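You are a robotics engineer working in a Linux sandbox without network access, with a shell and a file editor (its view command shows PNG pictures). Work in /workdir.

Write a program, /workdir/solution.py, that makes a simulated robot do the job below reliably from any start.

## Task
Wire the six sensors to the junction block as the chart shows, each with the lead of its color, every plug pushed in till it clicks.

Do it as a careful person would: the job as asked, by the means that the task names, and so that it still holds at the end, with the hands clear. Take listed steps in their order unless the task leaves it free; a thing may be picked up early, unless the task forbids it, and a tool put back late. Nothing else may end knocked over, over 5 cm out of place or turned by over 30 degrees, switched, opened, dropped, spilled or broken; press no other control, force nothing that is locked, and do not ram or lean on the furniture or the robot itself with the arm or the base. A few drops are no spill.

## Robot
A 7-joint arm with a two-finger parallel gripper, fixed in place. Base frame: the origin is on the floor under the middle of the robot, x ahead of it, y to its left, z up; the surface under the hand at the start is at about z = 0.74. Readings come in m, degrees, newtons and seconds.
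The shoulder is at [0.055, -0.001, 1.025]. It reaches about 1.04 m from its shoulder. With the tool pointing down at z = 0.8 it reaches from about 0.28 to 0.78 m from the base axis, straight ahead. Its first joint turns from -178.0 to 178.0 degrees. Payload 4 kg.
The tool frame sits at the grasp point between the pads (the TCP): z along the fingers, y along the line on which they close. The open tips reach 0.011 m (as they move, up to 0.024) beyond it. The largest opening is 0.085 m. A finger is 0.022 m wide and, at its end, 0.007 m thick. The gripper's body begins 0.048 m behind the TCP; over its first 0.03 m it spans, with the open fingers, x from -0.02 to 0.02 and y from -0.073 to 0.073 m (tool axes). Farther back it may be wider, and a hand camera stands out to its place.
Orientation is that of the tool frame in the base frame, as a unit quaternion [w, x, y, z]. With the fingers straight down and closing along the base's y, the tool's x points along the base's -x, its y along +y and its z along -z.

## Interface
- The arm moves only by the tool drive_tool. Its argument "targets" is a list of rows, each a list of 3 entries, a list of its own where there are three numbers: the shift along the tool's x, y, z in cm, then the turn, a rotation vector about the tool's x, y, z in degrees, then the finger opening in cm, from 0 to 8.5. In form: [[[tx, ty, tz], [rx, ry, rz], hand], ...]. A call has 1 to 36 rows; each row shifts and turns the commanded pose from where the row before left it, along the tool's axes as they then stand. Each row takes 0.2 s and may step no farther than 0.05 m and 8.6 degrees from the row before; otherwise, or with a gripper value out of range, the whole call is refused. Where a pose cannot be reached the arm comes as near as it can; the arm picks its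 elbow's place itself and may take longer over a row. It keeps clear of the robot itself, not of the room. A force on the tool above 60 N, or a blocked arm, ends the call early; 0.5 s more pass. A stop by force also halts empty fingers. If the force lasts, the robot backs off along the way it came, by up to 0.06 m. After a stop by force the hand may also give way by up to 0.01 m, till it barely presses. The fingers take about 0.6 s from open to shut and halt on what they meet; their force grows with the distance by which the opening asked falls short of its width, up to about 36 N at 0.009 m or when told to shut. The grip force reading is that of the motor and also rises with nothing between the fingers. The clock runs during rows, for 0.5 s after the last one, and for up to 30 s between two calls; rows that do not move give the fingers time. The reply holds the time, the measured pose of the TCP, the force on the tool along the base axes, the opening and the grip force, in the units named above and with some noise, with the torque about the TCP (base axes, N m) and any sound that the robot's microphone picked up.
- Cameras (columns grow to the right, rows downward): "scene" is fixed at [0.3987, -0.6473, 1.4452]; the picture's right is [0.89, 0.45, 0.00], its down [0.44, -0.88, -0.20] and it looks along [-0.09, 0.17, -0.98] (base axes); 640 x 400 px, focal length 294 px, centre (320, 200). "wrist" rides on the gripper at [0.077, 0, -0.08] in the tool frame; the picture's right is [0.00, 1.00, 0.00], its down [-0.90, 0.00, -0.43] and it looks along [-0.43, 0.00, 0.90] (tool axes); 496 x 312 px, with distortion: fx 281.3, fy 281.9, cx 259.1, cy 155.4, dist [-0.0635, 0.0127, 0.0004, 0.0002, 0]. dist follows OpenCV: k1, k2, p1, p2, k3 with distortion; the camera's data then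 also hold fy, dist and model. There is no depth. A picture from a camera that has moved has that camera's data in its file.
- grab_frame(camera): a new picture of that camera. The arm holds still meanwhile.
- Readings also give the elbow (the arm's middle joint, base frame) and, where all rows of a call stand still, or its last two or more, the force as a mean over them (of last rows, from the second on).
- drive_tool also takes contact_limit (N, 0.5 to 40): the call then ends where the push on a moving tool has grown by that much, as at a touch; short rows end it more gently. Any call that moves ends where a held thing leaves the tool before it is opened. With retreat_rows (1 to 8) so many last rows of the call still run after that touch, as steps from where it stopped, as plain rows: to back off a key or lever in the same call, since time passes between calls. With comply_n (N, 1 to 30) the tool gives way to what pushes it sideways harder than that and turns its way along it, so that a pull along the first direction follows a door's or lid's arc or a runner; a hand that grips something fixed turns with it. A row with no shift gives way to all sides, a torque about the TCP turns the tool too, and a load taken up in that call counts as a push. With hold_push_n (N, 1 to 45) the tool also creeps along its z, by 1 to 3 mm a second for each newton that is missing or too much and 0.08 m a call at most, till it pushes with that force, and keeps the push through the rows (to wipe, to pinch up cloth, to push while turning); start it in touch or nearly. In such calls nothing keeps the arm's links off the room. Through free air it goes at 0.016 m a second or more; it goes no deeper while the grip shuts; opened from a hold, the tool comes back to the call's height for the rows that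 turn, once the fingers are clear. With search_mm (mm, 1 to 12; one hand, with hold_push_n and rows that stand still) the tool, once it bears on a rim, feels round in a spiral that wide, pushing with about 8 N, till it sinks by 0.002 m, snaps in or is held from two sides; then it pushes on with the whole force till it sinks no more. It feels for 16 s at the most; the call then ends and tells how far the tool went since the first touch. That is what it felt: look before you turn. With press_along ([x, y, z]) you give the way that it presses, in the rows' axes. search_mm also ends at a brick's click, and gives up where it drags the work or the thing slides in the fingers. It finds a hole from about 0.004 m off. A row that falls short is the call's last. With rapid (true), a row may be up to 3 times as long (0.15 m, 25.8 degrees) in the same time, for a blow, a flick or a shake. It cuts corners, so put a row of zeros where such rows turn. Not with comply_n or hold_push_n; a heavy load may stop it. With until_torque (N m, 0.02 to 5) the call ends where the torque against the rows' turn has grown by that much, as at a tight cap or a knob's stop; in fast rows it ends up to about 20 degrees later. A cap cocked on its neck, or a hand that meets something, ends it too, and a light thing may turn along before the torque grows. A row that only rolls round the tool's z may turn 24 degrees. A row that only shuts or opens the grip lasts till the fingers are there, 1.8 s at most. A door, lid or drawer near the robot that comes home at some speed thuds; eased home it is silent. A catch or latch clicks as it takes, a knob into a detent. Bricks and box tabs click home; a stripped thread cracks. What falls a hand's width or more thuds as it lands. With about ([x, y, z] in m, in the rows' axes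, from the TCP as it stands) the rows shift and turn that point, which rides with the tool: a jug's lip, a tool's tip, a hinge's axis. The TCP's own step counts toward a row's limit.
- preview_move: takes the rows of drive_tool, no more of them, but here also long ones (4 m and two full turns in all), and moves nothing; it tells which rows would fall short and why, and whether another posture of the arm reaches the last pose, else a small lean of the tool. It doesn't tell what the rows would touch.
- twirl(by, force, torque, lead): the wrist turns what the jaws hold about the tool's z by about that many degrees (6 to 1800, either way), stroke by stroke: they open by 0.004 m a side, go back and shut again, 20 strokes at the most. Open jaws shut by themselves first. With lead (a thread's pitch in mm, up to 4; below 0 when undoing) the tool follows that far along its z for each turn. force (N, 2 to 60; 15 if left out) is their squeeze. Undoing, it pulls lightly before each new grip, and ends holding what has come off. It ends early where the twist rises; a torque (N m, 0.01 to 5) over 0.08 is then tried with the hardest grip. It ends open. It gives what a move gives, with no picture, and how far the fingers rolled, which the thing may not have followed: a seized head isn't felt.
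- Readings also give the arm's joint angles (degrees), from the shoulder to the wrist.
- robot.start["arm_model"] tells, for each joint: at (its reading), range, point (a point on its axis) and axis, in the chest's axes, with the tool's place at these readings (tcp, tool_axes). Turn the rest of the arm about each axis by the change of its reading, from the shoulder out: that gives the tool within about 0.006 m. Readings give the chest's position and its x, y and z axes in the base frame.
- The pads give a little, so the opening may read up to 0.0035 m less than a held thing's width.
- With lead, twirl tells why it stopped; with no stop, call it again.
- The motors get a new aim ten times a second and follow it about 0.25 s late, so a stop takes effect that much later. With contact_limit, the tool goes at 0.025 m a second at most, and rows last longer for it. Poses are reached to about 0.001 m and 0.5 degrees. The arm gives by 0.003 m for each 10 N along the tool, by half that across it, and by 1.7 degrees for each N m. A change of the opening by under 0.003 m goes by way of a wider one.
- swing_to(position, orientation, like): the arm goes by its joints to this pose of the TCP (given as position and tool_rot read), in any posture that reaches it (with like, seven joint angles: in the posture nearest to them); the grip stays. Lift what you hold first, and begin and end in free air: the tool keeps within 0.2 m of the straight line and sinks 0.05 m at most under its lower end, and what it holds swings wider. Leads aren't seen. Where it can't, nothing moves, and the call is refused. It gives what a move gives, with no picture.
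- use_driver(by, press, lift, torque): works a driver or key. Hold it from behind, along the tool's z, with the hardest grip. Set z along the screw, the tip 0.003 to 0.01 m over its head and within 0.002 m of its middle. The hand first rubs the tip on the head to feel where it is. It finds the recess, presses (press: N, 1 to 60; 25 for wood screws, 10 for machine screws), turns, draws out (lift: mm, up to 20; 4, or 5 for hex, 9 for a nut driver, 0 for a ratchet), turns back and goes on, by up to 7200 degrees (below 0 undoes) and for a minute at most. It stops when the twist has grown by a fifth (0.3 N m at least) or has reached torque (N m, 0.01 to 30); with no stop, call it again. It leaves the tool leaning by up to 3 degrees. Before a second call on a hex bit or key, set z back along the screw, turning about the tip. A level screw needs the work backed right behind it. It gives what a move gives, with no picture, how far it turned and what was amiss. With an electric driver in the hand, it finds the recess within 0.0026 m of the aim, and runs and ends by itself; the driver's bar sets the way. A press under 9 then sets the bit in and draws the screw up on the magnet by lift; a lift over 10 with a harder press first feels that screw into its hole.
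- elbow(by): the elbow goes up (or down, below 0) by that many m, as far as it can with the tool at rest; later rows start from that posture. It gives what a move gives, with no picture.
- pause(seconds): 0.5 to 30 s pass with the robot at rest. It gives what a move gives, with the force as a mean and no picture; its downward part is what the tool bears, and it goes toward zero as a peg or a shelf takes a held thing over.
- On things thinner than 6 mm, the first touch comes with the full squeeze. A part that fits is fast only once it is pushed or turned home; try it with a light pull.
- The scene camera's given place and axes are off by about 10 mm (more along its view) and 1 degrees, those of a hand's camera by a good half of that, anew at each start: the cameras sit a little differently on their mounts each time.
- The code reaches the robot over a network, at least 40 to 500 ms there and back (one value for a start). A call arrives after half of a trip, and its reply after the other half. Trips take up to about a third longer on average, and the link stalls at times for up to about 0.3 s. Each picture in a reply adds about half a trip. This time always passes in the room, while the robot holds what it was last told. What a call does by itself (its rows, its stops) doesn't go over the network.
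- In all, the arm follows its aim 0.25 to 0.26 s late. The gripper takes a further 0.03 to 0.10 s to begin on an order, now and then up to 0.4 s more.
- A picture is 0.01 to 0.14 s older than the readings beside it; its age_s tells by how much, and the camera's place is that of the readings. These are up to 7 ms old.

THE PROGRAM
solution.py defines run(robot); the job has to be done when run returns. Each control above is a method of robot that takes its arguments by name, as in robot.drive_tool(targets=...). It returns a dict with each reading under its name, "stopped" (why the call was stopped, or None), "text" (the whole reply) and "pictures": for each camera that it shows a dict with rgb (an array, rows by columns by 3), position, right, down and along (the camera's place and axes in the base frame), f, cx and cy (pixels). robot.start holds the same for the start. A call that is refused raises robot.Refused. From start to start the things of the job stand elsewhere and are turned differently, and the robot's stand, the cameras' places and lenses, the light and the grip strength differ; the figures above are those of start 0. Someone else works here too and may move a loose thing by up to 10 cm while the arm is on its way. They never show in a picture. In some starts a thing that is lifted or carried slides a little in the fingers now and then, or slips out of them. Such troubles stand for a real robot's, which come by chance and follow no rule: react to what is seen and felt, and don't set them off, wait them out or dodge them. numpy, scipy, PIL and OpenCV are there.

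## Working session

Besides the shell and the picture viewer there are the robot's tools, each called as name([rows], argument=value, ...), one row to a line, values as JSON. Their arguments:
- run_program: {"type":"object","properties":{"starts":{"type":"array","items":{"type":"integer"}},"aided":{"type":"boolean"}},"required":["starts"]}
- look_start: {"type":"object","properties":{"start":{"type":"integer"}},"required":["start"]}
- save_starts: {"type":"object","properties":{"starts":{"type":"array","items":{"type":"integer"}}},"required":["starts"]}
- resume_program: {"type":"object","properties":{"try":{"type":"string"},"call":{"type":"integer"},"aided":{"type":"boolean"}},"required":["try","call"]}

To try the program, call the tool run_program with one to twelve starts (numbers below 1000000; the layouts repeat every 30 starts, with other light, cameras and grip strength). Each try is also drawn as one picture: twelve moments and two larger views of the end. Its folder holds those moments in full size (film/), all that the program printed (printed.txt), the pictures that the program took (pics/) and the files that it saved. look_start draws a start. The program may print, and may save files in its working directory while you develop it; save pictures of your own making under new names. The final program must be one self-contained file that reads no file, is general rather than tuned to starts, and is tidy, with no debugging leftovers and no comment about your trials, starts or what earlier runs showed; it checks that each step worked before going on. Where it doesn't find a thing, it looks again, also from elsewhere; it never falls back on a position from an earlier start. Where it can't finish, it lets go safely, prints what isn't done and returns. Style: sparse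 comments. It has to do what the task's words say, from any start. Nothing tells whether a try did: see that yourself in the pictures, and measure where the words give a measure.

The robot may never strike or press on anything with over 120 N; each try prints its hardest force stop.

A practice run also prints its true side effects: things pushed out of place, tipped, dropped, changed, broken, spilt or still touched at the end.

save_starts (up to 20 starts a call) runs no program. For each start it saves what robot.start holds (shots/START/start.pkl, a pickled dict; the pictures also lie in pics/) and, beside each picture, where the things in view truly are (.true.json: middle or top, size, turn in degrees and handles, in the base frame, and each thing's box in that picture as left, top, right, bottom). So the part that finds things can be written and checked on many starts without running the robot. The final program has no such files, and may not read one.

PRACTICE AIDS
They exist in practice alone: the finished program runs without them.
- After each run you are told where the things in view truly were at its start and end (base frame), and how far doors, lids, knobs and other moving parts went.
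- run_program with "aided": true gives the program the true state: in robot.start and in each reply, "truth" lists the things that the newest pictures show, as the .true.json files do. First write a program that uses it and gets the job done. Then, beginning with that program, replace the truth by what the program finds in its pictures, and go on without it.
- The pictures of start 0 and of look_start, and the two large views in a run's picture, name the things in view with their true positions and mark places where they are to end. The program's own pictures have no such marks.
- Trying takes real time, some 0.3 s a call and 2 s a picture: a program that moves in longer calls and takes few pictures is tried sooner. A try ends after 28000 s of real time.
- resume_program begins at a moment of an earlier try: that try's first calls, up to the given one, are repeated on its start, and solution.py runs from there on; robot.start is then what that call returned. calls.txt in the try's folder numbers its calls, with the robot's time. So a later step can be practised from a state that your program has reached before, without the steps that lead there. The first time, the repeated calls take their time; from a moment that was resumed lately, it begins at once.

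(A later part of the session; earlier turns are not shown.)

run_program(starts=[300,301,302,303,304,305,306,307,308,309,310,311])

```text
start 300: the program ran to its end; ended at 1552 s after 639 calls; force stops 0; side effects: none; picture: runs/050_start300/film.png
truly, at the start (base frame, m): yellow lead middle [0.111, -0.444, 0.743]; yellow plug middle [0.2, -0.544, 0.747], turned -148.0 degrees; yellow plug middle [0.162, -0.568, 0.747], turned -148.0 degrees; green lead middle [0.76, 0.114, 0.743]; green plug middle [0.882, 0.057, 0.747], turned -125.0 degrees; green plug middle [0.856, 0.02, 0.747], turned -125.0 degrees; orange lead middle [0.079, -0.726, 0.743]; orange plug middle [0.196, -0.791, 0.747], turned -128.0 degrees; orange plug middle [0.168, -0.826, 0.747], turned -128.0 degrees; blue lead middle [0.661, -0.066, 0.743]; blue plug middle [0.747, -0.162, 0.747], turned -138.0 degrees; blue plug middle [0.714, -0.192, 0.747], turned -138.0 degrees; red lead middle [0.714, 0.06, 0.743]; red plug middle [0.83, -0.008, 0.747], turned -130.0 degrees; red plug middle [0.801, -0.043, 0.747], turned -130.0 degrees; white lead middle [0.109, -0.542, 0.743]
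truly, at the end (base frame, m): yellow lead middle [0.391, -0.138, 0.765]; yellow plug middle [0.33, -0.315, 0.781], turned -136.0 degrees; yellow plug middle [0.57, -0.075, 0.781], turned -134.0 degrees; green lead middle [0.364, -0.167, 0.764]; green plug middle [0.301, -0.343, 0.781], turned -136.0 degrees; green plug middle [0.542, -0.104, 0.78], turned -134.0 degrees; orange lead middle [0.367, -0.14, 0.757]; orange plug middle [0.358, -0.287, 0.781], turned -136.0 degrees; orange plug middle [0.513, -0.132, 0.78], turned -135.0 degrees; blue lead middle [0.31, -0.226, 0.774]; blue plug middle [0.245, -0.4, 0.781], turned -136.0 degrees; blue plug middle [0.485, -0.16, 0.781], turned -134.0 degrees; red lead middle [0.273, -0.245, 0.779]; red plug middle [0.217, -0.428, 0.781], turned -13.0 degrees; red plug middle [0.457, -0.188, 0.781], turned -31.0 degrees; white lead middle [0.281, -0.225, 0.77]
Setback with the red lead: no plug came into the fingers.
Setback with the red lead: the plug is not where it was.
Setback with the red lead: the plug is not where it was.
Setback with the red lead: no plug came into the fingers.
All six sensors are wired.

start 301: the program ran to its end; ended at 1149 s after 477 calls; force stops 0; side effects: none; picture: runs/050_start301/film.png
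truly, at the start (base frame, m): yellow lead middle [0.12, -0.505, 0.744]; yellow plug middle [0.246, -0.553, 0.747], turned -138.0 degrees; yellow plug middle [0.213, -0.583, 0.747], turned -138.0 degrees; green lead middle [0.791, 0.005, 0.743]; green plug middle [0.904, -0.067, 0.747], turned -132.0 degrees; green plug middle [0.874, -0.1, 0.747], turned -132.0 degrees; orange lead middle [0.145, -0.711, 0.743]; orange plug middle [0.255, -0.787, 0.747], turned -134.0 degrees; orange plug middle [0.224, -0.819, 0.747], turned -134.0 degrees; blue lead middle [0.668, -0.117, 0.744]; blue plug middle [0.692, -0.251, 0.747], turned -177.0 degrees; blue plug middle [0.649, -0.247, 0.747], turned -177.0 degrees; red lead middle [0.72, -0.071, 0.744]; red plug middle [0.832, -0.126, 0.747], turned -133.0 degrees; red plug middle [0.823, -0.166, 0.747], turned -128.0 degrees; white lead middle [-0.013, -0.514, 0.743]
truly, at the end (base frame, m): yellow lead middle [0.358, -0.187, 0.768]; yellow plug middle [0.295, -0.351, 0.781], turned -136.0 degrees; yellow plug middle [0.534, -0.111, 0.781], turned -133.0 degrees; green lead middle [0.328, -0.204, 0.76]; green plug middle [0.266, -0.379, 0.78], turned -135.0 degrees; green plug middle [0.506, -0.139, 0.78], turned -134.0 degrees; orange lead middle [0.329, -0.174, 0.762]; orange plug middle [0.323, -0.323, 0.78], turned -135.0 degrees; orange plug middle [0.478, -0.167, 0.78], turned -135.0 degrees; blue lead middle [0.277, -0.267, 0.775]; blue plug middle [0.209, -0.436, 0.781], turned -135.0 degrees; blue plug middle [0.449, -0.196, 0.78], turned -17.0 degrees; red lead middle [0.243, -0.283, 0.768]; red plug middle [0.181, -0.464, 0.781], turned -136.0 degrees; red plug middle [0.422, -0.224, 0.78], turned -135.0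 degrees; white lead middle [0.245, -0.26, 0.76]
All six sensors are wired.

start 302: the program ran to its end; ended at 1334 s after 557 calls; force stops 0; side effects: none; picture: runs/050_start302/film.png
truly, at the start (base frame, m): yellow lead middle [0.484, -0.331, 0.785]; yellow plug middle [0.582, -0.364, 0.747], turned -104.0 degrees; yellow plug middle [0.571, -0.408, 0.748], turned -104.0 degrees; green lead middle [0.414, 0.453, 0.743]; green plug middle [0.548, 0.457, 0.747], turned -98.0 degrees; green plug middle [0.542, 0.412, 0.747], turned -98.0 degrees; orange lead middle [0.384, -0.585, 0.743]; orange plug middle [0.515, -0.612, 0.747], turned -111.0 degrees; orange plug middle [0.499, -0.654, 0.747], turned -111.0 degrees; blue lead middle [0.59, 0.225, 0.743]; blue plug middle [0.724, 0.211, 0.747], turned -106.0 degrees; blue plug middle [0.712, 0.167, 0.747], turned -106.0 degrees; red lead middle [0.616, 0.361, 0.743]; red plug middle [0.75, 0.333, 0.747], turned -124.0 degrees; red plug middle [0.725, 0.296, 0.747], turned -124.0 degrees; white lead middle [0.457, -0.5, 0.743]
truly, at the end (base frame, m): yellow lead middle [0.376, -0.018, 0.765]; yellow plug middle [0.456, -0.19, 0.781], turned -21.0 degrees; yellow plug middle [0.456, 0.149, 0.78], turned -89.0 degrees; green lead middle [0.373, -0.061, 0.768]; green plug middle [0.456, -0.23, 0.781], turned -91.0 degrees; green plug middle [0.456, 0.109, 0.781], turned -89.0 degrees; orange lead middle [0.357, -0.04, 0.757]; orange plug middle [0.456, -0.15, 0.78], turned -91.0 degrees; orange plug middle [0.456, 0.07, 0.78], turned -89.0 degrees; blue lead middle [0.368, -0.141, 0.775]; blue plug middle [0.456, -0.31, 0.781], turned -91.0 degrees; blue plug middle [0.455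, 0.03, 0.781], turned -89.0 degrees; red lead middle [0.377, -0.179, 0.771]; red plug middle [0.456, -0.35, 0.78], turned -91.0 degrees; red plug middle [0.456, -0.011, 0.781], turned -89.0 degrees; white lead middle [0.354, -0.16, 0.764]
All six sensors are wired.

start 303: the program ran to its end; ended at 1341 s after 504 calls; force stops 0; side effects: none; picture: runs/050_start303/film.png
truly, at the start (base frame, m): yellow lead middle [0.045, -0.501, 0.743]; yellow plug middle [0.146, -0.589, 0.747], turned -141.0 degrees; yellow plug middle [0.111, -0.617, 0.747], turned -141.0 degrees; green lead middle [0.781, 0.07, 0.74]; green plug middle [0.84, -0.05, 0.747], turned -163.0 degrees; green plug middle [0.797, -0.063, 0.747], turned -163.0 degrees; orange lead middle [0.032, -0.787, 0.743]; orange plug middle [0.162, -0.818, 0.747], turned -113.0 degrees; orange plug middle [0.144, -0.86, 0.747], turned -113.0 degrees; blue lead middle [0.582, -0.115, 0.743]; blue plug middle [0.675, -0.211, 0.747], turned -146.0 degrees; blue plug middle [0.638, -0.237, 0.747], turned -146.0 degrees; red lead middle [0.656, -0.006, 0.743]; red plug middle [0.75, -0.101, 0.747], turned -145.0 degrees; red plug middle [0.713, -0.127, 0.747], turned -145.0 degrees; white lead middle [0.05, -0.617, 0.743]
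truly, at the end (base frame, m): yellow lead middle [0.32, -0.209, 0.767]; yellow plug middle [0.259, -0.386, 0.781], turned -135.0 degrees; yellow plug middle [0.499, -0.146, 0.781], turned -134.0 degrees; green lead middle [0.292, -0.238, 0.763]; green plug middle [0.231, -0.414, 0.781], turned -136.0 degrees; green plug middle [0.471, -0.174, 0.78], turned -134.0 degrees; orange lead middle [0.294, -0.207, 0.768]; orange plug middle [0.443, -0.203, 0.78], turned -134.0 degrees; orange plug middle [0.287, -0.358, 0.781], turned 113.0 degrees; blue lead middle [0.232, -0.29, 0.776]; blue plug middle [0.174, -0.471, 0.781], turned -136.0 degrees; blue plug middle [0.414, -0.231, 0.781], turned -135.0 degrees; red lead middle [0.209, -0.32, 0.768]; red plug middle [0.146, -0.499, 0.78], turned -136.0 degrees; red plug middle [0.386, -0.259, 0.781], turned -134.0 degrees; white lead middle [0.209, -0.295, 0.761]
All six sensors are wired.

start 304: the program ran to its end; ended at 1389 s after 524 calls; force stops 0; side effects: none; picture: runs/050_start304/film.png
truly, at the start (base frame, m): yellow lead middle [0.099, -0.56, 0.744]; yellow plug middle [0.221, -0.59, 0.747], turned -150.0 degrees; yellow plug middle [0.182, -0.612, 0.747], turned -150.0 degrees; green lead middle [0.743, -0.093, 0.745]; green plug middle [0.83, -0.194, 0.747], turned -151.0 degrees; green plug middle [0.79, -0.216, 0.747], turned -151.0 degrees; orange lead middle [0.094, -0.744, 0.743]; orange plug middle [0.192, -0.835, 0.747], turned -143.0 degrees; orange plug middle [0.156, -0.862, 0.747], turned -143.0 degrees; blue lead middle [0.609, -0.203, 0.743]; blue plug middle [0.664, -0.316, 0.747], turned -149.0 degrees; blue plug middle [0.625, -0.339, 0.747], turned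 -149.0 degrees; red lead middle [0.73, 0.011, 0.743]; red plug middle [0.78, -0.113, 0.747], turned -167.0 degrees; red plug middle [0.736, -0.123, 0.747], turned -167.0 degrees; white lead middle [0.206, -0.637, 0.745]
truly, at the end (base frame, m): yellow lead middle [0.33, -0.228, 0.77]; yellow plug middle [0.259, -0.386, 0.78], turned -136.0 degrees; yellow plug middle [0.499, -0.146, 0.78], turned -134.0 degrees; green lead middle [0.289, -0.234, 0.763]; green plug middle [0.231, -0.414, 0.78], turned -136.0 degrees; green plug middle [0.471, -0.174, 0.78], turned -135.0 degrees; orange lead middle [0.295, -0.209, 0.761]; orange plug middle [0.288, -0.358, 0.78], turned -136.0 degrees; orange plug middle [0.443, -0.203, 0.78], turned -135.0 degrees; blue lead middle [0.232, -0.29, 0.769]; blue plug middle [0.174, -0.471, 0.781], turned -136.0 degrees; blue plug middle [0.415, -0.231, 0.78], turned -135.0 degrees; red lead middle [0.21, -0.321, 0.765]; red plug middle [0.146, -0.499, 0.78], turned -136.0 degrees; red plug middle [0.386, -0.259, 0.781], turned -135.0 degrees; white lead middle [0.213, -0.307, 0.769]
All six sensors are wired.

start 305: the program ran to its end; ended at 1596 s after 594 calls; force stops 0; side effects: none; picture: runs/050_start305/film.png
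truly, at the start (base frame, m): yellow lead middle [0.205, -0.543, 0.743]; yellow plug middle [0.289, -0.579, 0.747], turned -150.0 degrees; green lead middle [0.694, 0.135, 0.743]; green plug middle [0.798, 0.05, 0.747], turned -139.0 degrees; green plug middle [0.764, 0.02, 0.747], turned -139.0 degrees; orange lead middle [0.098, -0.754, 0.743]; orange plug middle [0.212, -0.827, 0.747], turned -136.0 degrees; orange plug middle [0.18, -0.858, 0.747], turned -136.0 degrees; blue lead middle [0.652, -0.145, 0.751]; blue plug middle [0.772, -0.198, 0.747], turned -120.0 degrees; blue plug middle [0.749, -0.237, 0.747], turned -120.0 degrees; red lead middle [0.697, -0.044, 0.743]; red plug middle [0.814, -0.109, 0.747], turned -129.0 degrees; red plug middle [0.786, -0.145, 0.747], turned -129.0 degrees; white lead middle [0.015, -0.586, 0.743]; white plug middle [0.12, -0.669, 0.747], turned -138.0 degrees
truly, at the end (base frame, m): yellow lead middle [0.372, -0.187, 0.776]; yellow plug middle [0.535, -0.111, 0.78], turned 46.0 degrees; yellow plug middle [0.295, -0.35, 0.781], turned -137.0 degrees; green lead middle [0.329, -0.205, 0.761]; green plug middle [0.266, -0.379, 0.781], turned -135.0 degrees; green plug middle [0.506, -0.139, 0.781], turned -134.0 degrees; orange lead middle [0.33, -0.175, 0.761]; orange plug middle [0.323, -0.322, 0.781], turned -136.0 degrees; orange plug middle [0.478, -0.167, 0.78], turned -134.0 degrees; blue lead middle [0.264, -0.251, 0.771]; blue plug middle [0.21, -0.436, 0.78], turned -136.0 degrees; blue plug middle [0.45, -0.195, 0.781], turned -135.0 degrees; red lead middle [0.245, -0.285, 0.769]; red plug middle [0.182, -0.464, 0.78], turned -136.0 degrees; red plug middle [0.421, -0.224, 0.781], turned -134.0 degrees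; white lead middle [0.245, -0.26, 0.761]
All six sensors are wired.

start 306: the program ran to its end; ended at 1578 s after 655 calls; force stops 0; side effects: cw green lead a on the floor; cw green lead b on the floor; picture: runs/050_start306/film.png
truly, at the start (base frame, m): yellow lead middle [0.082, -0.529, 0.743]; yellow plug middle [0.163, -0.636, 0.747], turned -153.0 degrees; yellow plug middle [0.123, -0.657, 0.747], turned -153.0 degrees; green lead middle [0.763, -0.079, 0.743]; green plug middle [0.81, -0.19, 0.747], turned -146.0 degrees; green plug middle [0.772, -0.215, 0.747], turned -146.0 degrees; orange lead middle [-0.062, -0.658, 0.743]; orange plug middle [0.04, -0.745, 0.747], turned -140.0 degrees; orange plug middle [0.006, -0.774, 0.747], turned -140.0 degrees; blue lead middle [0.677, -0.193, 0.743]; red lead middle [0.602, -0.061, 0.743]; red plug middle [0.732, -0.095, 0.748], turned -114.0 degrees; red plug middle [0.713, -0.136, 0.747], turned -114.0 degrees; white lead middle [0.251, -0.652, 0.743]; white plug middle [0.287, -0.782, 0.747], turned -174.0 degrees; white plug middle [0.243, -0.787, 0.747], turned -174.0 degrees
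truly, at the end (base frame, m): yellow lead middle [0.32, -0.208, 0.766]; yellow plug middle [0.259, -0.386, 0.781], turned -136.0 degrees; yellow plug middle [0.499, -0.146, 0.781], turned -134.0 degrees; orange lead middle [0.296, -0.21, 0.76]; orange plug middle [0.287, -0.358, 0.781], turned -136.0 degrees; orange plug middle [0.443, -0.203, 0.78], turned -135.0 degrees; blue lead middle [0.232, -0.29, 0.773]; blue plug middle [0.174, -0.471, 0.781], turned -136.0 degrees; blue plug middle [0.414, -0.231, 0.781], turned -134.0 degrees; red lead middle [0.21, -0.321, 0.768]; red plug middle [0.146, -0.499, 0.78], turned -136.0 degrees; red plug middle [0.386, -0.259, 0.781], turned -135.0 degrees; white lead middle [0.206, -0.293, 0.763]; white plug middle [0.203, -0.443, 0.781], turned -135.0 degrees; white plug middle [0.358, -0.287, 0.781], turned -135.0 degrees; wiring chart middle [0.488, -0.473, 0.873], turned -146.0 degrees
Setback with the green lead: the fingers missed.
Setback with the green lead: the lead offers no hold.
Setback with the green lead: the lead offers no hold.
Not wired: the green lead

start 307: the program ran to its end; ended at 1241 s after 490 calls; force stops 0; side effects: none; picture: runs/050_start307/film.png
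truly, at the start (base frame, m): yellow lead middle [0.53, -0.368, 0.743]; yellow plug middle [0.663, -0.34, 0.747], turned -93.0 degrees; yellow plug middle [0.661, -0.385, 0.747], turned -93.0 degrees; green lead middle [0.379, 0.429, 0.745]; green plug middle [0.494, 0.5, 0.747], turned -68.0 degrees; green plug middle [0.509, 0.457, 0.749], turned -67.0 degrees; orange lead middle [0.618, -0.541, 0.743]; orange plug middle [0.75, -0.515, 0.747], turned -114.0 degrees; orange plug middle [0.732, -0.556, 0.747], turned -114.0 degrees; blue lead middle [0.555, 0.291, 0.743]; blue plug middle [0.687, 0.269, 0.747], turned -109.0 degrees; blue plug middle [0.672, 0.226, 0.747], turned -109.0 degrees; red lead middle [0.472, 0.42, 0.743]; red plug middle [0.608, 0.431, 0.747], turned -93.0 degrees; red plug middle [0.599, 0.387, 0.747], turned -90.0 degrees; white lead middle [0.519, -0.5, 0.743]
truly, at the end (base frame, m): yellow lead middle [0.374, 0.029, 0.765]; yellow plug middle [0.456, -0.14, 0.78], turned -90.0 degrees; yellow plug middle [0.457, 0.2, 0.78], turned -90.0 degrees; green lead middle [0.377, -0.011, 0.761]; green plug middle [0.456, -0.18, 0.78], turned -90.0 degrees; green plug middle [0.457, 0.16, 0.78], turned -90.0 degrees; orange lead middle [0.359, 0.002, 0.763]; orange plug middle [0.456, -0.1, 0.78], turned -90.0 degrees; orange plug middle [0.456, 0.12, 0.78], turned -90.0 degrees; blue lead middle [0.372, -0.091, 0.77]; blue plug middle [0.456, -0.26, 0.78], turned -90.0 degrees; blue plug middle [0.456, 0.08, 0.78], turned -90.0 degrees; red lead middle [0.373, -0.13, 0.771]; red plug middle [0.456, -0.3, 0.78], turned -90.0 degrees; red plug middle [0.456, 0.04, 0.78], turned -90.0 degrees; white lead middle [0.357, -0.112, 0.759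]
All six sensors are wired.

start 308: the program ran to its end; ended at 1395 s after 536 calls; force stops 0; side effects: none; picture: runs/050_start308/film.png
truly, at the start (base frame, m): yellow lead middle [0.699, -0.288, 0.743]; yellow plug middle [0.817, -0.224, 0.747], turned -71.0 degrees; yellow plug middle [0.832, -0.267, 0.747], turned -71.0 degrees; green lead middle [0.526, 0.563, 0.743]; green plug middle [0.653, 0.606, 0.747], turned -81.0 degrees; green plug middle [0.661, 0.561, 0.747], turned -81.0 degrees; orange lead middle [0.716, -0.381, 0.743]; orange plug middle [0.851, -0.386, 0.747], turned -124.0 degrees; orange plug middle [0.826, -0.423, 0.747], turned -124.0 degrees; blue lead middle [0.533, 0.367, 0.743]; blue plug middle [0.654, 0.425, 0.747], turned -74.0 degrees; red lead middle [0.663, 0.468, 0.743]; white lead middle [0.534, -0.345, 0.743]; white plug middle [0.662, -0.305, 0.748], turned -82.0 degrees; white plug middle [0.668, -0.35, 0.747], turned -83.0 degrees
truly, at the end (base frame, m): yellow lead middle [0.476, 0.129, 0.767]; yellow plug middle [0.556, -0.04, 0.781], turned -90.0 degrees; yellow plug middle [0.557, 0.3, 0.78], turned -89.0 degrees; green lead middle [0.475, 0.088, 0.76]; green plug middle [0.556, -0.08, 0.78], turned -90.0 degrees; green plug middle [0.557, 0.259, 0.78], turned -89.0 degrees; orange lead middle [0.458, 0.114, 0.763]; orange plug middle [0.556, 0.0, 0.781], turned -90.0 degrees; orange plug middle [0.557, 0.22, 0.78], turned -90.0 degrees; blue lead middle [0.473, 0.009, 0.771]; blue plug middle [0.556, -0.16, 0.781], turned -91.0 degrees; blue plug middle [0.556, 0.179, 0.78], turned -89.0 degrees; red lead middle [0.472, -0.03, 0.772]; red plug middle [0.556, 0.14, 0.78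], turned 90.0 degrees; red plug middle [0.556, -0.2, 0.78], turned 89.0 degrees; white lead middle [0.452, -0.011, 0.766]
Setback with the red lead: no plug came into the fingers.
All six sensors are wired.

start 309: the program ran to its end; ended at 1235 s after 498 calls; force stops 0; side effects: none; picture: runs/050_start309/film.png
truly, at the start (base frame, m): yellow lead middle [0.474, -0.412, 0.743]; yellow plug middle [0.611, -0.406, 0.747], turned -109.0 degrees; yellow plug middle [0.596, -0.448, 0.747], turned -109.0 degrees; green lead middle [0.478, 0.419, 0.743]; green plug middle [0.61, 0.441, 0.747], turned -90.0 degrees; green plug middle [0.611, 0.396, 0.747], turned -90.0 degrees; orange lead middle [0.607, -0.495, 0.743]; orange plug middle [0.741, -0.495, 0.747], turned -99.0 degrees; orange plug middle [0.734, -0.539, 0.747], turned -99.0 degrees; blue lead middle [0.549, 0.208, 0.743]; blue plug middle [0.676, 0.206, 0.747], turned -88.0 degrees; blue plug middle [0.677, 0.161, 0.747], turned -88.0 degrees; red lead middle [0.362, 0.376, 0.743]; red plug middle [0.496, 0.37, 0.747], turned -102.0 degrees; red plug middle [0.486, 0.326, 0.747], turned -102.0 degrees; white lead middle [0.386, -0.581, 0.743]
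truly, at the end (base frame, m): yellow lead middle [0.376, -0.023, 0.765]; yellow plug middle [0.456, -0.19, 0.781], turned -91.0 degrees; yellow plug middle [0.456, 0.149, 0.78], turned -89.0 degrees; green lead middle [0.376, -0.062, 0.761]; green plug middle [0.456, -0.23, 0.78], turned -91.0 degrees; green plug middle [0.456, 0.109, 0.78], turned -89.0 degrees; orange lead middle [0.352, -0.039, 0.766]; orange plug middle [0.456, -0.15, 0.781], turned -90.0 degrees; orange plug middle [0.456, 0.07, 0.78], turned -90.0 degrees; blue lead middle [0.371, -0.14, 0.773]; blue plug middle [0.456, -0.31, 0.781], turned -91.0 degrees; blue plug middle [0.456, 0.03, 0.781], turned -90.0 degrees; red lead middle [0.373, -0.178, 0.765]; red plug middle [0.456, -0.35, 0.781], turned -91.0 degrees; red plug middle [0.456, -0.01, 0.781], turned -90.0 degrees; white lead middle [0.357, -0.162, 0.76]
All six sensors are wired.

start 310: the program ran to its end; ended at 1220 s after 492 calls; force stops 0; side effects: none; picture: runs/050_start310/film.png
truly, at the start (base frame, m): yellow lead middle [0.589, -0.405, 0.745]; yellow plug middle [0.722, -0.373, 0.747], turned -100.0 degrees; yellow plug middle [0.714, -0.417, 0.747], turned -100.0 degrees; green lead middle [0.425, 0.354, 0.744]; green plug middle [0.546, 0.41, 0.748], turned -56.0 degrees; orange lead middle [0.42, -0.61, 0.743]; orange plug middle [0.554, -0.617, 0.747], turned -103.0 degrees; orange plug middle [0.544, -0.661, 0.747], turned -103.0 degrees; blue lead middle [0.354, 0.256, 0.743]; blue plug middle [0.487, 0.279, 0.747], turned -91.0 degrees; blue plug middle [0.485, 0.234, 0.747], turned -92.0 degrees; red lead middle [0.567, 0.339, 0.743]; red plug middle [0.7, 0.326, 0.747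], turned -105.0 degrees; red plug middle [0.689, 0.282, 0.747], turned -105.0 degrees; white lead middle [0.636, -0.426, 0.743]; white plug middle [0.759, -0.48, 0.747], turned -124.0 degrees
truly, at the end (base frame, m): yellow lead middle [0.376, -0.021, 0.772]; yellow plug middle [0.456, -0.19, 0.781], turned -91.0 degrees; yellow plug middle [0.456, 0.149, 0.779], turned -89.0 degrees; green lead middle [0.38, -0.061, 0.761]; green plug middle [0.456, -0.23, 0.781], turned -91.0 degrees; green plug middle [0.456, 0.109, 0.78], turned -89.0 degrees; orange lead middle [0.357, -0.042, 0.757]; orange plug middle [0.456, -0.15, 0.78], turned -97.0 degrees; orange plug middle [0.456, 0.069, 0.78], turned -89.0 degrees; blue lead middle [0.371, -0.141, 0.769]; blue plug middle [0.456, -0.31, 0.78], turned -91.0 degrees; blue plug middle [0.456, 0.03, 0.779], turned -90.0 degrees; red lead middle [0.376, -0.179, 0.766]; red plug middle [0.456, -0.35, 0.78], turned -91.0 degrees; red plug middle [0.456, -0.011, 0.781], turned -89.0 degrees; white lead middle [0.348, -0.159, 0.771]
All six sensors are wired.

start 311: the program ran to its end; ended at 1502 s after 594 calls; force stops 0; side effects: none; picture: runs/050_start311/film.png
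truly, at the start (base frame, m): yellow lead middle [0.112, -0.577, 0.744]; yellow plug middle [0.24, -0.568, 0.747], turned -134.0 degrees; yellow plug middle [0.208, -0.6, 0.747], turned -134.0 degrees; green lead middle [0.793, -0.104, 0.743]; green plug middle [0.842, -0.229, 0.747], turned -168.0 degrees; green plug middle [0.798, -0.238, 0.747], turned -167.0 degrees; orange lead middle [0.068, -0.774, 0.743]; orange plug middle [0.191, -0.827, 0.747], turned -123.0 degrees; orange plug middle [0.167, -0.865, 0.747], turned -123.0 degrees; blue lead middle [0.593, -0.111, 0.743]; blue plug middle [0.712, -0.174, 0.747], turned -128.0 degrees; blue plug middle [0.684, -0.21, 0.747], turned -128.0 degrees; red lead middle [0.701, 0.005, 0.743]; red plug middle [0.781, -0.103, 0.748], turned -153.0 degrees; red plug middle [0.74, -0.123, 0.747], turned -153.0 degrees; white lead middle [0.149, -0.718, 0.743]
truly, at the end (base frame, m): yellow lead middle [0.329, -0.227, 0.774]; yellow plug middle [0.259, -0.386, 0.78], turned -136.0 degrees; yellow plug middle [0.499, -0.146, 0.78], turned -134.0 degrees; green lead middle [0.292, -0.237, 0.765]; green plug middle [0.231, -0.414, 0.78], turned -136.0 degrees; green plug middle [0.471, -0.174, 0.78], turned -134.0 degrees; orange lead middle [0.295, -0.21, 0.758]; orange plug middle [0.443, -0.203, 0.78], turned -134.0 degrees; orange plug middle [0.287, -0.358, 0.781], turned 134.0 degrees; blue lead middle [0.235, -0.292, 0.774]; blue plug middle [0.174, -0.471, 0.78], turned -135.0 degrees; blue plug middle [0.415, -0.231, 0.78], turned -134.0 degrees; red lead middle [0.226, -0.337, 0.764]; red plug middle [0.386, -0.259, 0.78], turned -15.0 degrees; red plug middle [0.147, -0.499, 0.78], turned -137.0 degrees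; white lead middle [0.204, -0.291, 0.768]
Setback with the red lead: the fingers missed.
Setback with the white lead: the plug is hemmed in.
All six sensors are wired.
```

```bash
cd /workdir; cmp solution.py tmp/final_050.py && cmp solution.py runs/050_start300/solution.py && echo same; python3 - <<'EOF'
import cv2,numpy as np
ims=[]
for s in range(300,312):
    im=cv2.imread(f'runs/050_start{s}/film.png')[600:,640:]
    im=im[:230].copy(); cv2.putText(im,str(s),(5,220),0,0.9,(255,0,255),2); ims.append(im)
print(ims[0].shape)
EOF
ls runs/050_start306 runs/050_start306/pics | head -20; ls runs/050_start306/pics | wc -l; head -5 runs/050_start306/calls.txt | cut -c1-200
```

```text
same
(230, 640, 3)
runs/050_start306:
calls.txt
film
film.png
pics
printed.txt
solution.py

runs/050_start306/pics:
000_scene.json
000_scene.png
000_wrist.json
000_wrist.png
005_wrist.json
005_wrist.png
009_wrist.json
009_wrist.png
014_wrist.json
014_wrist.png
020_wrist.json
284
1 1.5 s drive_tool
2 6.7 s swing_to
3 7.7 s drive_tool
4 8.1 s grab_frame
5 15.6 s swing_to
```

View /workdir/runs/050_start306/film.png

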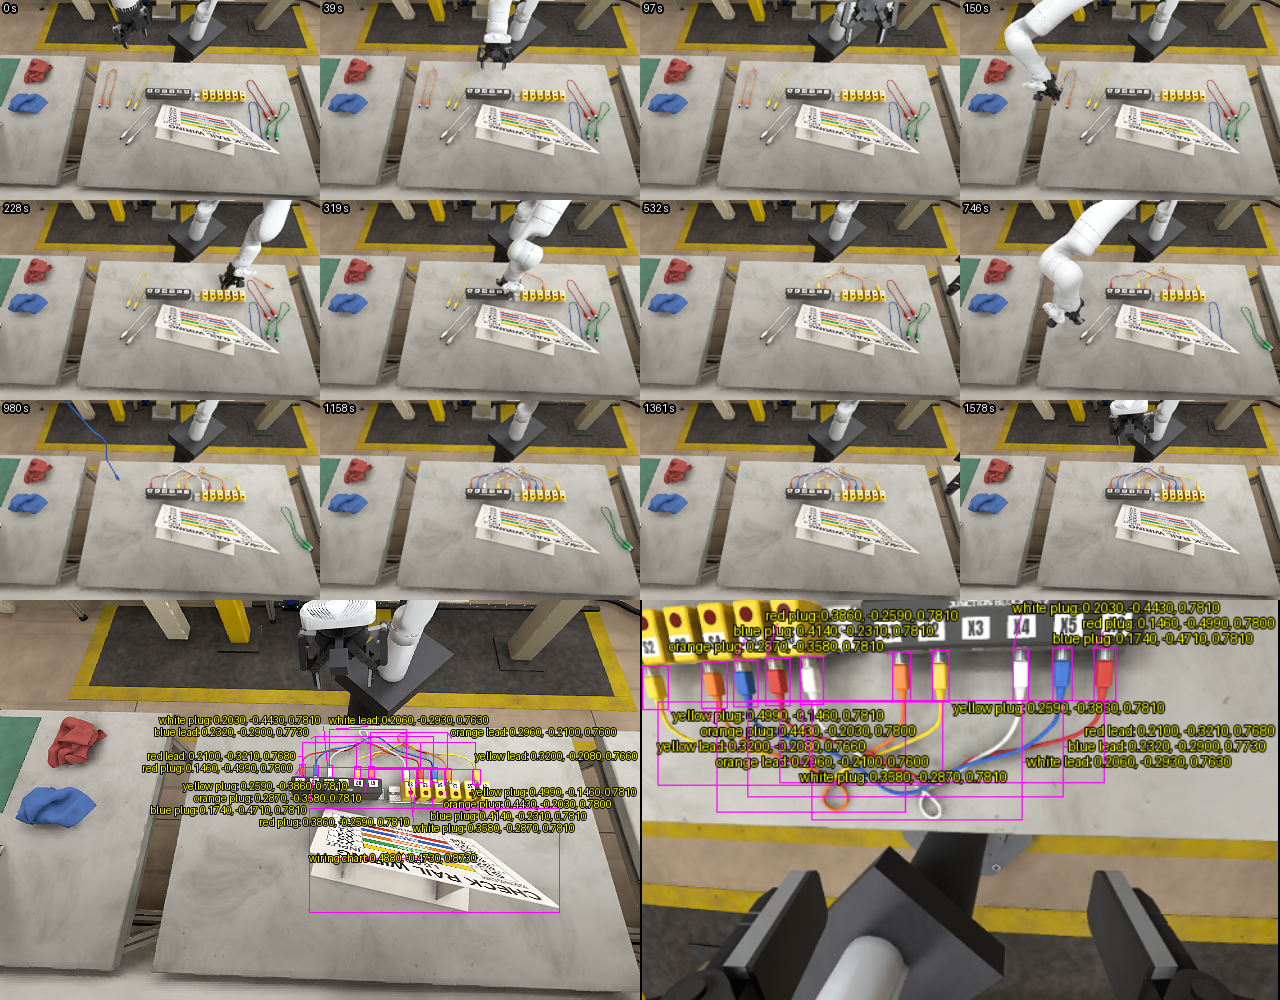

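```bash
cd /workdir; cmp solution.py tmp/final_050.py && echo same; wc -l solution.py; ls runs | grep 050; ls runs/050_start302; ls runs/050_start302/pics | tail -6; cat dev/mont.py
```

```text
same
1921 solution.py
050_start300
050_start301
050_start302
050_start303
050_start304
050_start305
050_start306
050_start307
050_start308
050_start309
050_start310
050_start311
calls.txt
film
film.png
pics
printed.txt
solution.py
601_wrist.json
601_wrist.png
604_wrist.json
604_wrist.png
607_wrist.json
607_wrist.png
import pickle,sys,numpy as np,cv2
def load(run): return pickle.load(open(f'runs/{run}/log.pkl','rb'))
def montage(ims,cols=3,out='tmp/a.png'):
    h=max(i.shape[0] for i in ims); w=max(i.shape[1] for i in ims)
    ims=[np.pad(i,((0,h-i.shape[0]),(0,w-i.shape[1]),(0,0))) for i in ims]
    while len(ims)%cols: ims.append(ims[0]*0)
    cv2.imwrite(out,np.vstack([np.hstack(ims[i:i+cols]) for i in range(0,len(ims),cols)])[...,::-1])
if __name__=='__main__':
    L=load(sys.argv[1])[0]; ims=[]
    for i,(tag,r) in enumerate(L):
        im=r['pictures']['wrist']['rgb'].copy(); cv2.putText(im,f'{i} {tag}',(5,20),0,0.6,(255,0,255),2); ims.append(im)
    if len(sys.argv)>2: ims=[ims[int(i)] for i in sys.argv[2:]]
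    montage(ims)
```

```bash
cd /workdir; python3 - <<'E'
import cv2,glob,numpy as np
ims=[]
for s in range(300,312):
    f=cv2.imread(f'runs/050_start{s}/film.png')
    if s==300: print(f.shape)
    im=f[600:,640:].copy()
    cv2.putText(im,str(s),(5,60),0,1,(255,0,255),2)
    ims.append(im)
print(ims[0].shape)
for k in range(3):
    a=ims[4*k:4*k+4]
    cv2.imwrite(f'tmp/end_{k}.png',np.vstack([np.hstack(a[:2]),np.hstack(a[2:])]))
E
ls runs/050_start302/film; for s in 300 301 302; do ls runs/050_start$s/pics | grep png | tail -8 | tr '\n' ' '; echo; done; tail -n 3 runs/050_start3*/printed.txt | cut -c1-160
```

```text
(1000, 1280, 3)
(400, 640, 3)
00_0s.png
01_41s.png
02_86s.png
03_139s.png
04_220s.png
05_280s.png
06_400s.png
07_525s.png
08_732s.png
09_1025s.png
10_1138s.png
11_1334s.png
655_wrist.png 659_wrist.png 662_wrist.png 673_wrist.png 685_wrist.png 688_wrist.png 691_wrist.png 694_wrist.png 
485_wrist.png 488_wrist.png 491_wrist.png 502_wrist.png 514_wrist.png 517_wrist.png 521_wrist.png 524_wrist.png 
568_wrist.png 571_wrist.png 574_wrist.png 585_wrist.png 598_wrist.png 601_wrist.png 604_wrist.png 607_wrist.png 
==> runs/050_start300/printed.txt <==
Setback with the red lead: the plug is not where it was.
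Setback with the red lead: no plug came into the fingers.
All six sensors are wired.

==> runs/050_start301/printed.txt <==
All six sensors are wired.

==> runs/050_start302/printed.txt <==
All six sensors are wired.

==> runs/050_start303/printed.txt <==
All six sensors are wired.

==> runs/050_start304/printed.txt <==
All six sensors are wired.

==> runs/050_start305/printed.txt <==
All six sensors are wired.

==> runs/050_start306/printed.txt <==
Setback with the green lead: the lead offers no hold.
Setback with the green lead: the lead offers no hold.
Not wired: the green lead

==> runs/050_start307/printed.txt <==
All six sensors are wired.

==> runs/050_start308/printed.txt <==
Setback with the red lead: no plug came into the fingers.
All six sensors are wired.

==> runs/050_start309/printed.txt <==
All six sensors are wired.

==> runs/050_start310/printed.txt <==
All six sensors are wired.

==> runs/050_start311/printed.txt <==
Setback with the red lead: the fingers missed.
Setback with the white lead: the plug is hemmed in.
All six sensors are wired.
```

View /workdir/tmp/end_0.png

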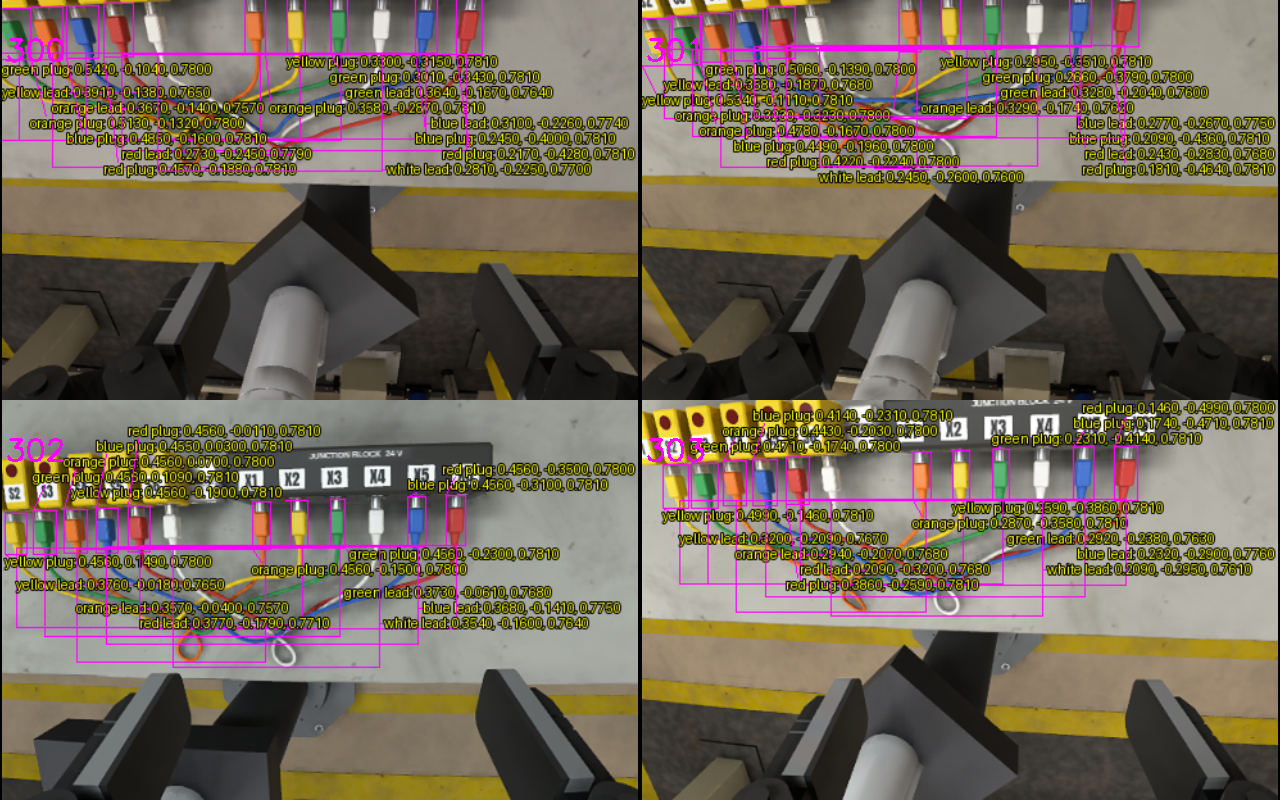

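View /workdir/tmp/end_1.png

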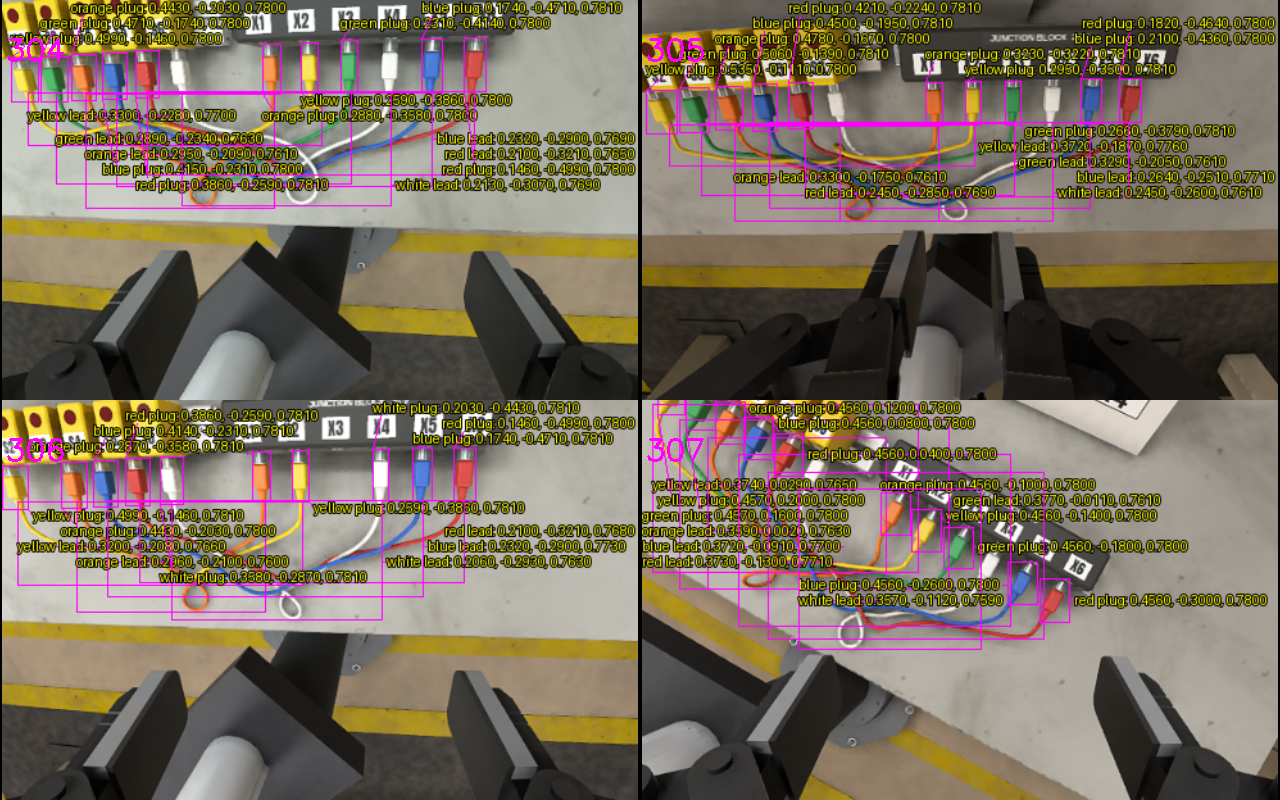

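View /workdir/tmp/end_2.png

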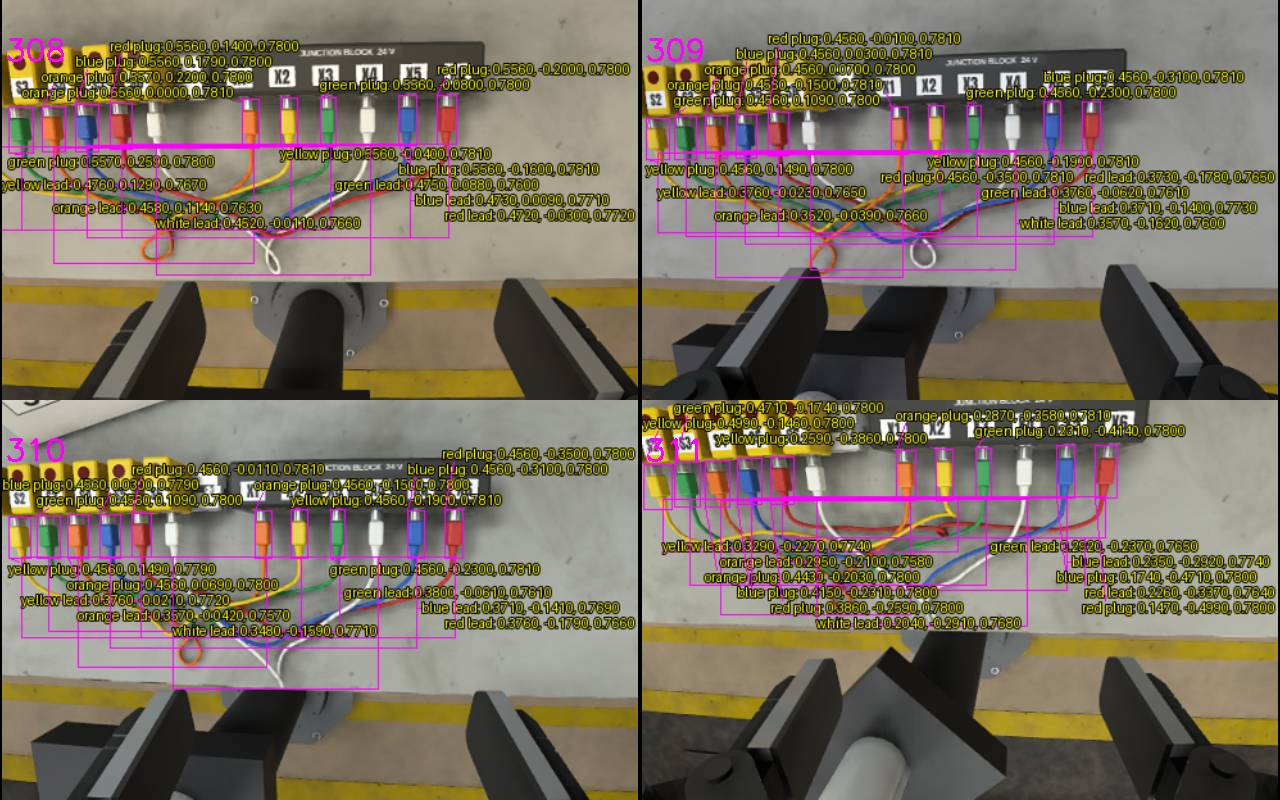

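```bash
cd /workdir; python3 - <<'E'
import cv2,glob,numpy as np,os
ims=[]
for s in (307,300,301):
    fs=sorted(glob.glob(f'runs/050_start{s}/pics/*_wrist.png'),key=lambda p:int(os.path.basename(p).split('_')[0]))[-4:]
    for p in fs:
        im=cv2.imread(p); cv2.putText(im,f'{s} {os.path.basename(p)[:4]}',(5,300),0,0.7,(255,0,255),2); ims.append(im)
cv2.imwrite('tmp/end_3.png',np.vstack([np.hstack(ims[i:i+4]) for i in range(0,12,4)]))
E
grep -ci click runs/050_start3*/calls.txt; head -c 600 runs/050_start307/calls.txt; cmp solution.py runs/050_start307/solution.py && echo identical
```

```text
runs/050_start300/calls.txt:0
runs/050_start301/calls.txt:0
runs/050_start302/calls.txt:0
runs/050_start303/calls.txt:0
runs/050_start304/calls.txt:0
runs/050_start305/calls.txt:0
runs/050_start306/calls.txt:0
runs/050_start307/calls.txt:0
runs/050_start308/calls.txt:0
runs/050_start309/calls.txt:0
runs/050_start310/calls.txt:0
runs/050_start311/calls.txt:0
1 1.0 s drive_tool
2 8.9 s swing_to
3 9.8 s drive_tool
4 9.9 s grab_frame
5 17.1 s swing_to
6 17.9 s drive_tool
7 18.0 s grab_frame
8 24.1 s swing_to
9 25.7 s drive_tool
10 26.5 s drive_tool
11 26.6 s grab_frame
12 29.3 s drive_tool
13 33.3 s swing_to
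14 34.5 s drive_tool
15 35.3 s drive_tool
16 35.4 s grab_frame
17 41.2 s drive_tool
18 42.0 s drive_tool
19 42.1 s grab_frame
20 45.0 s drive_tool
21 45.8 s drive_tool
22 45.9 s grab_frame
23 53.9 s drive_tool
24 57.1 s drive_tool
25 57.9 s drive_tool
26 58.0 s grab_frame
27 61.0 s drive_tool
28 61.8 s drive_tool
29 61.9 s grab_frame
30 77.8 s dridentical
```

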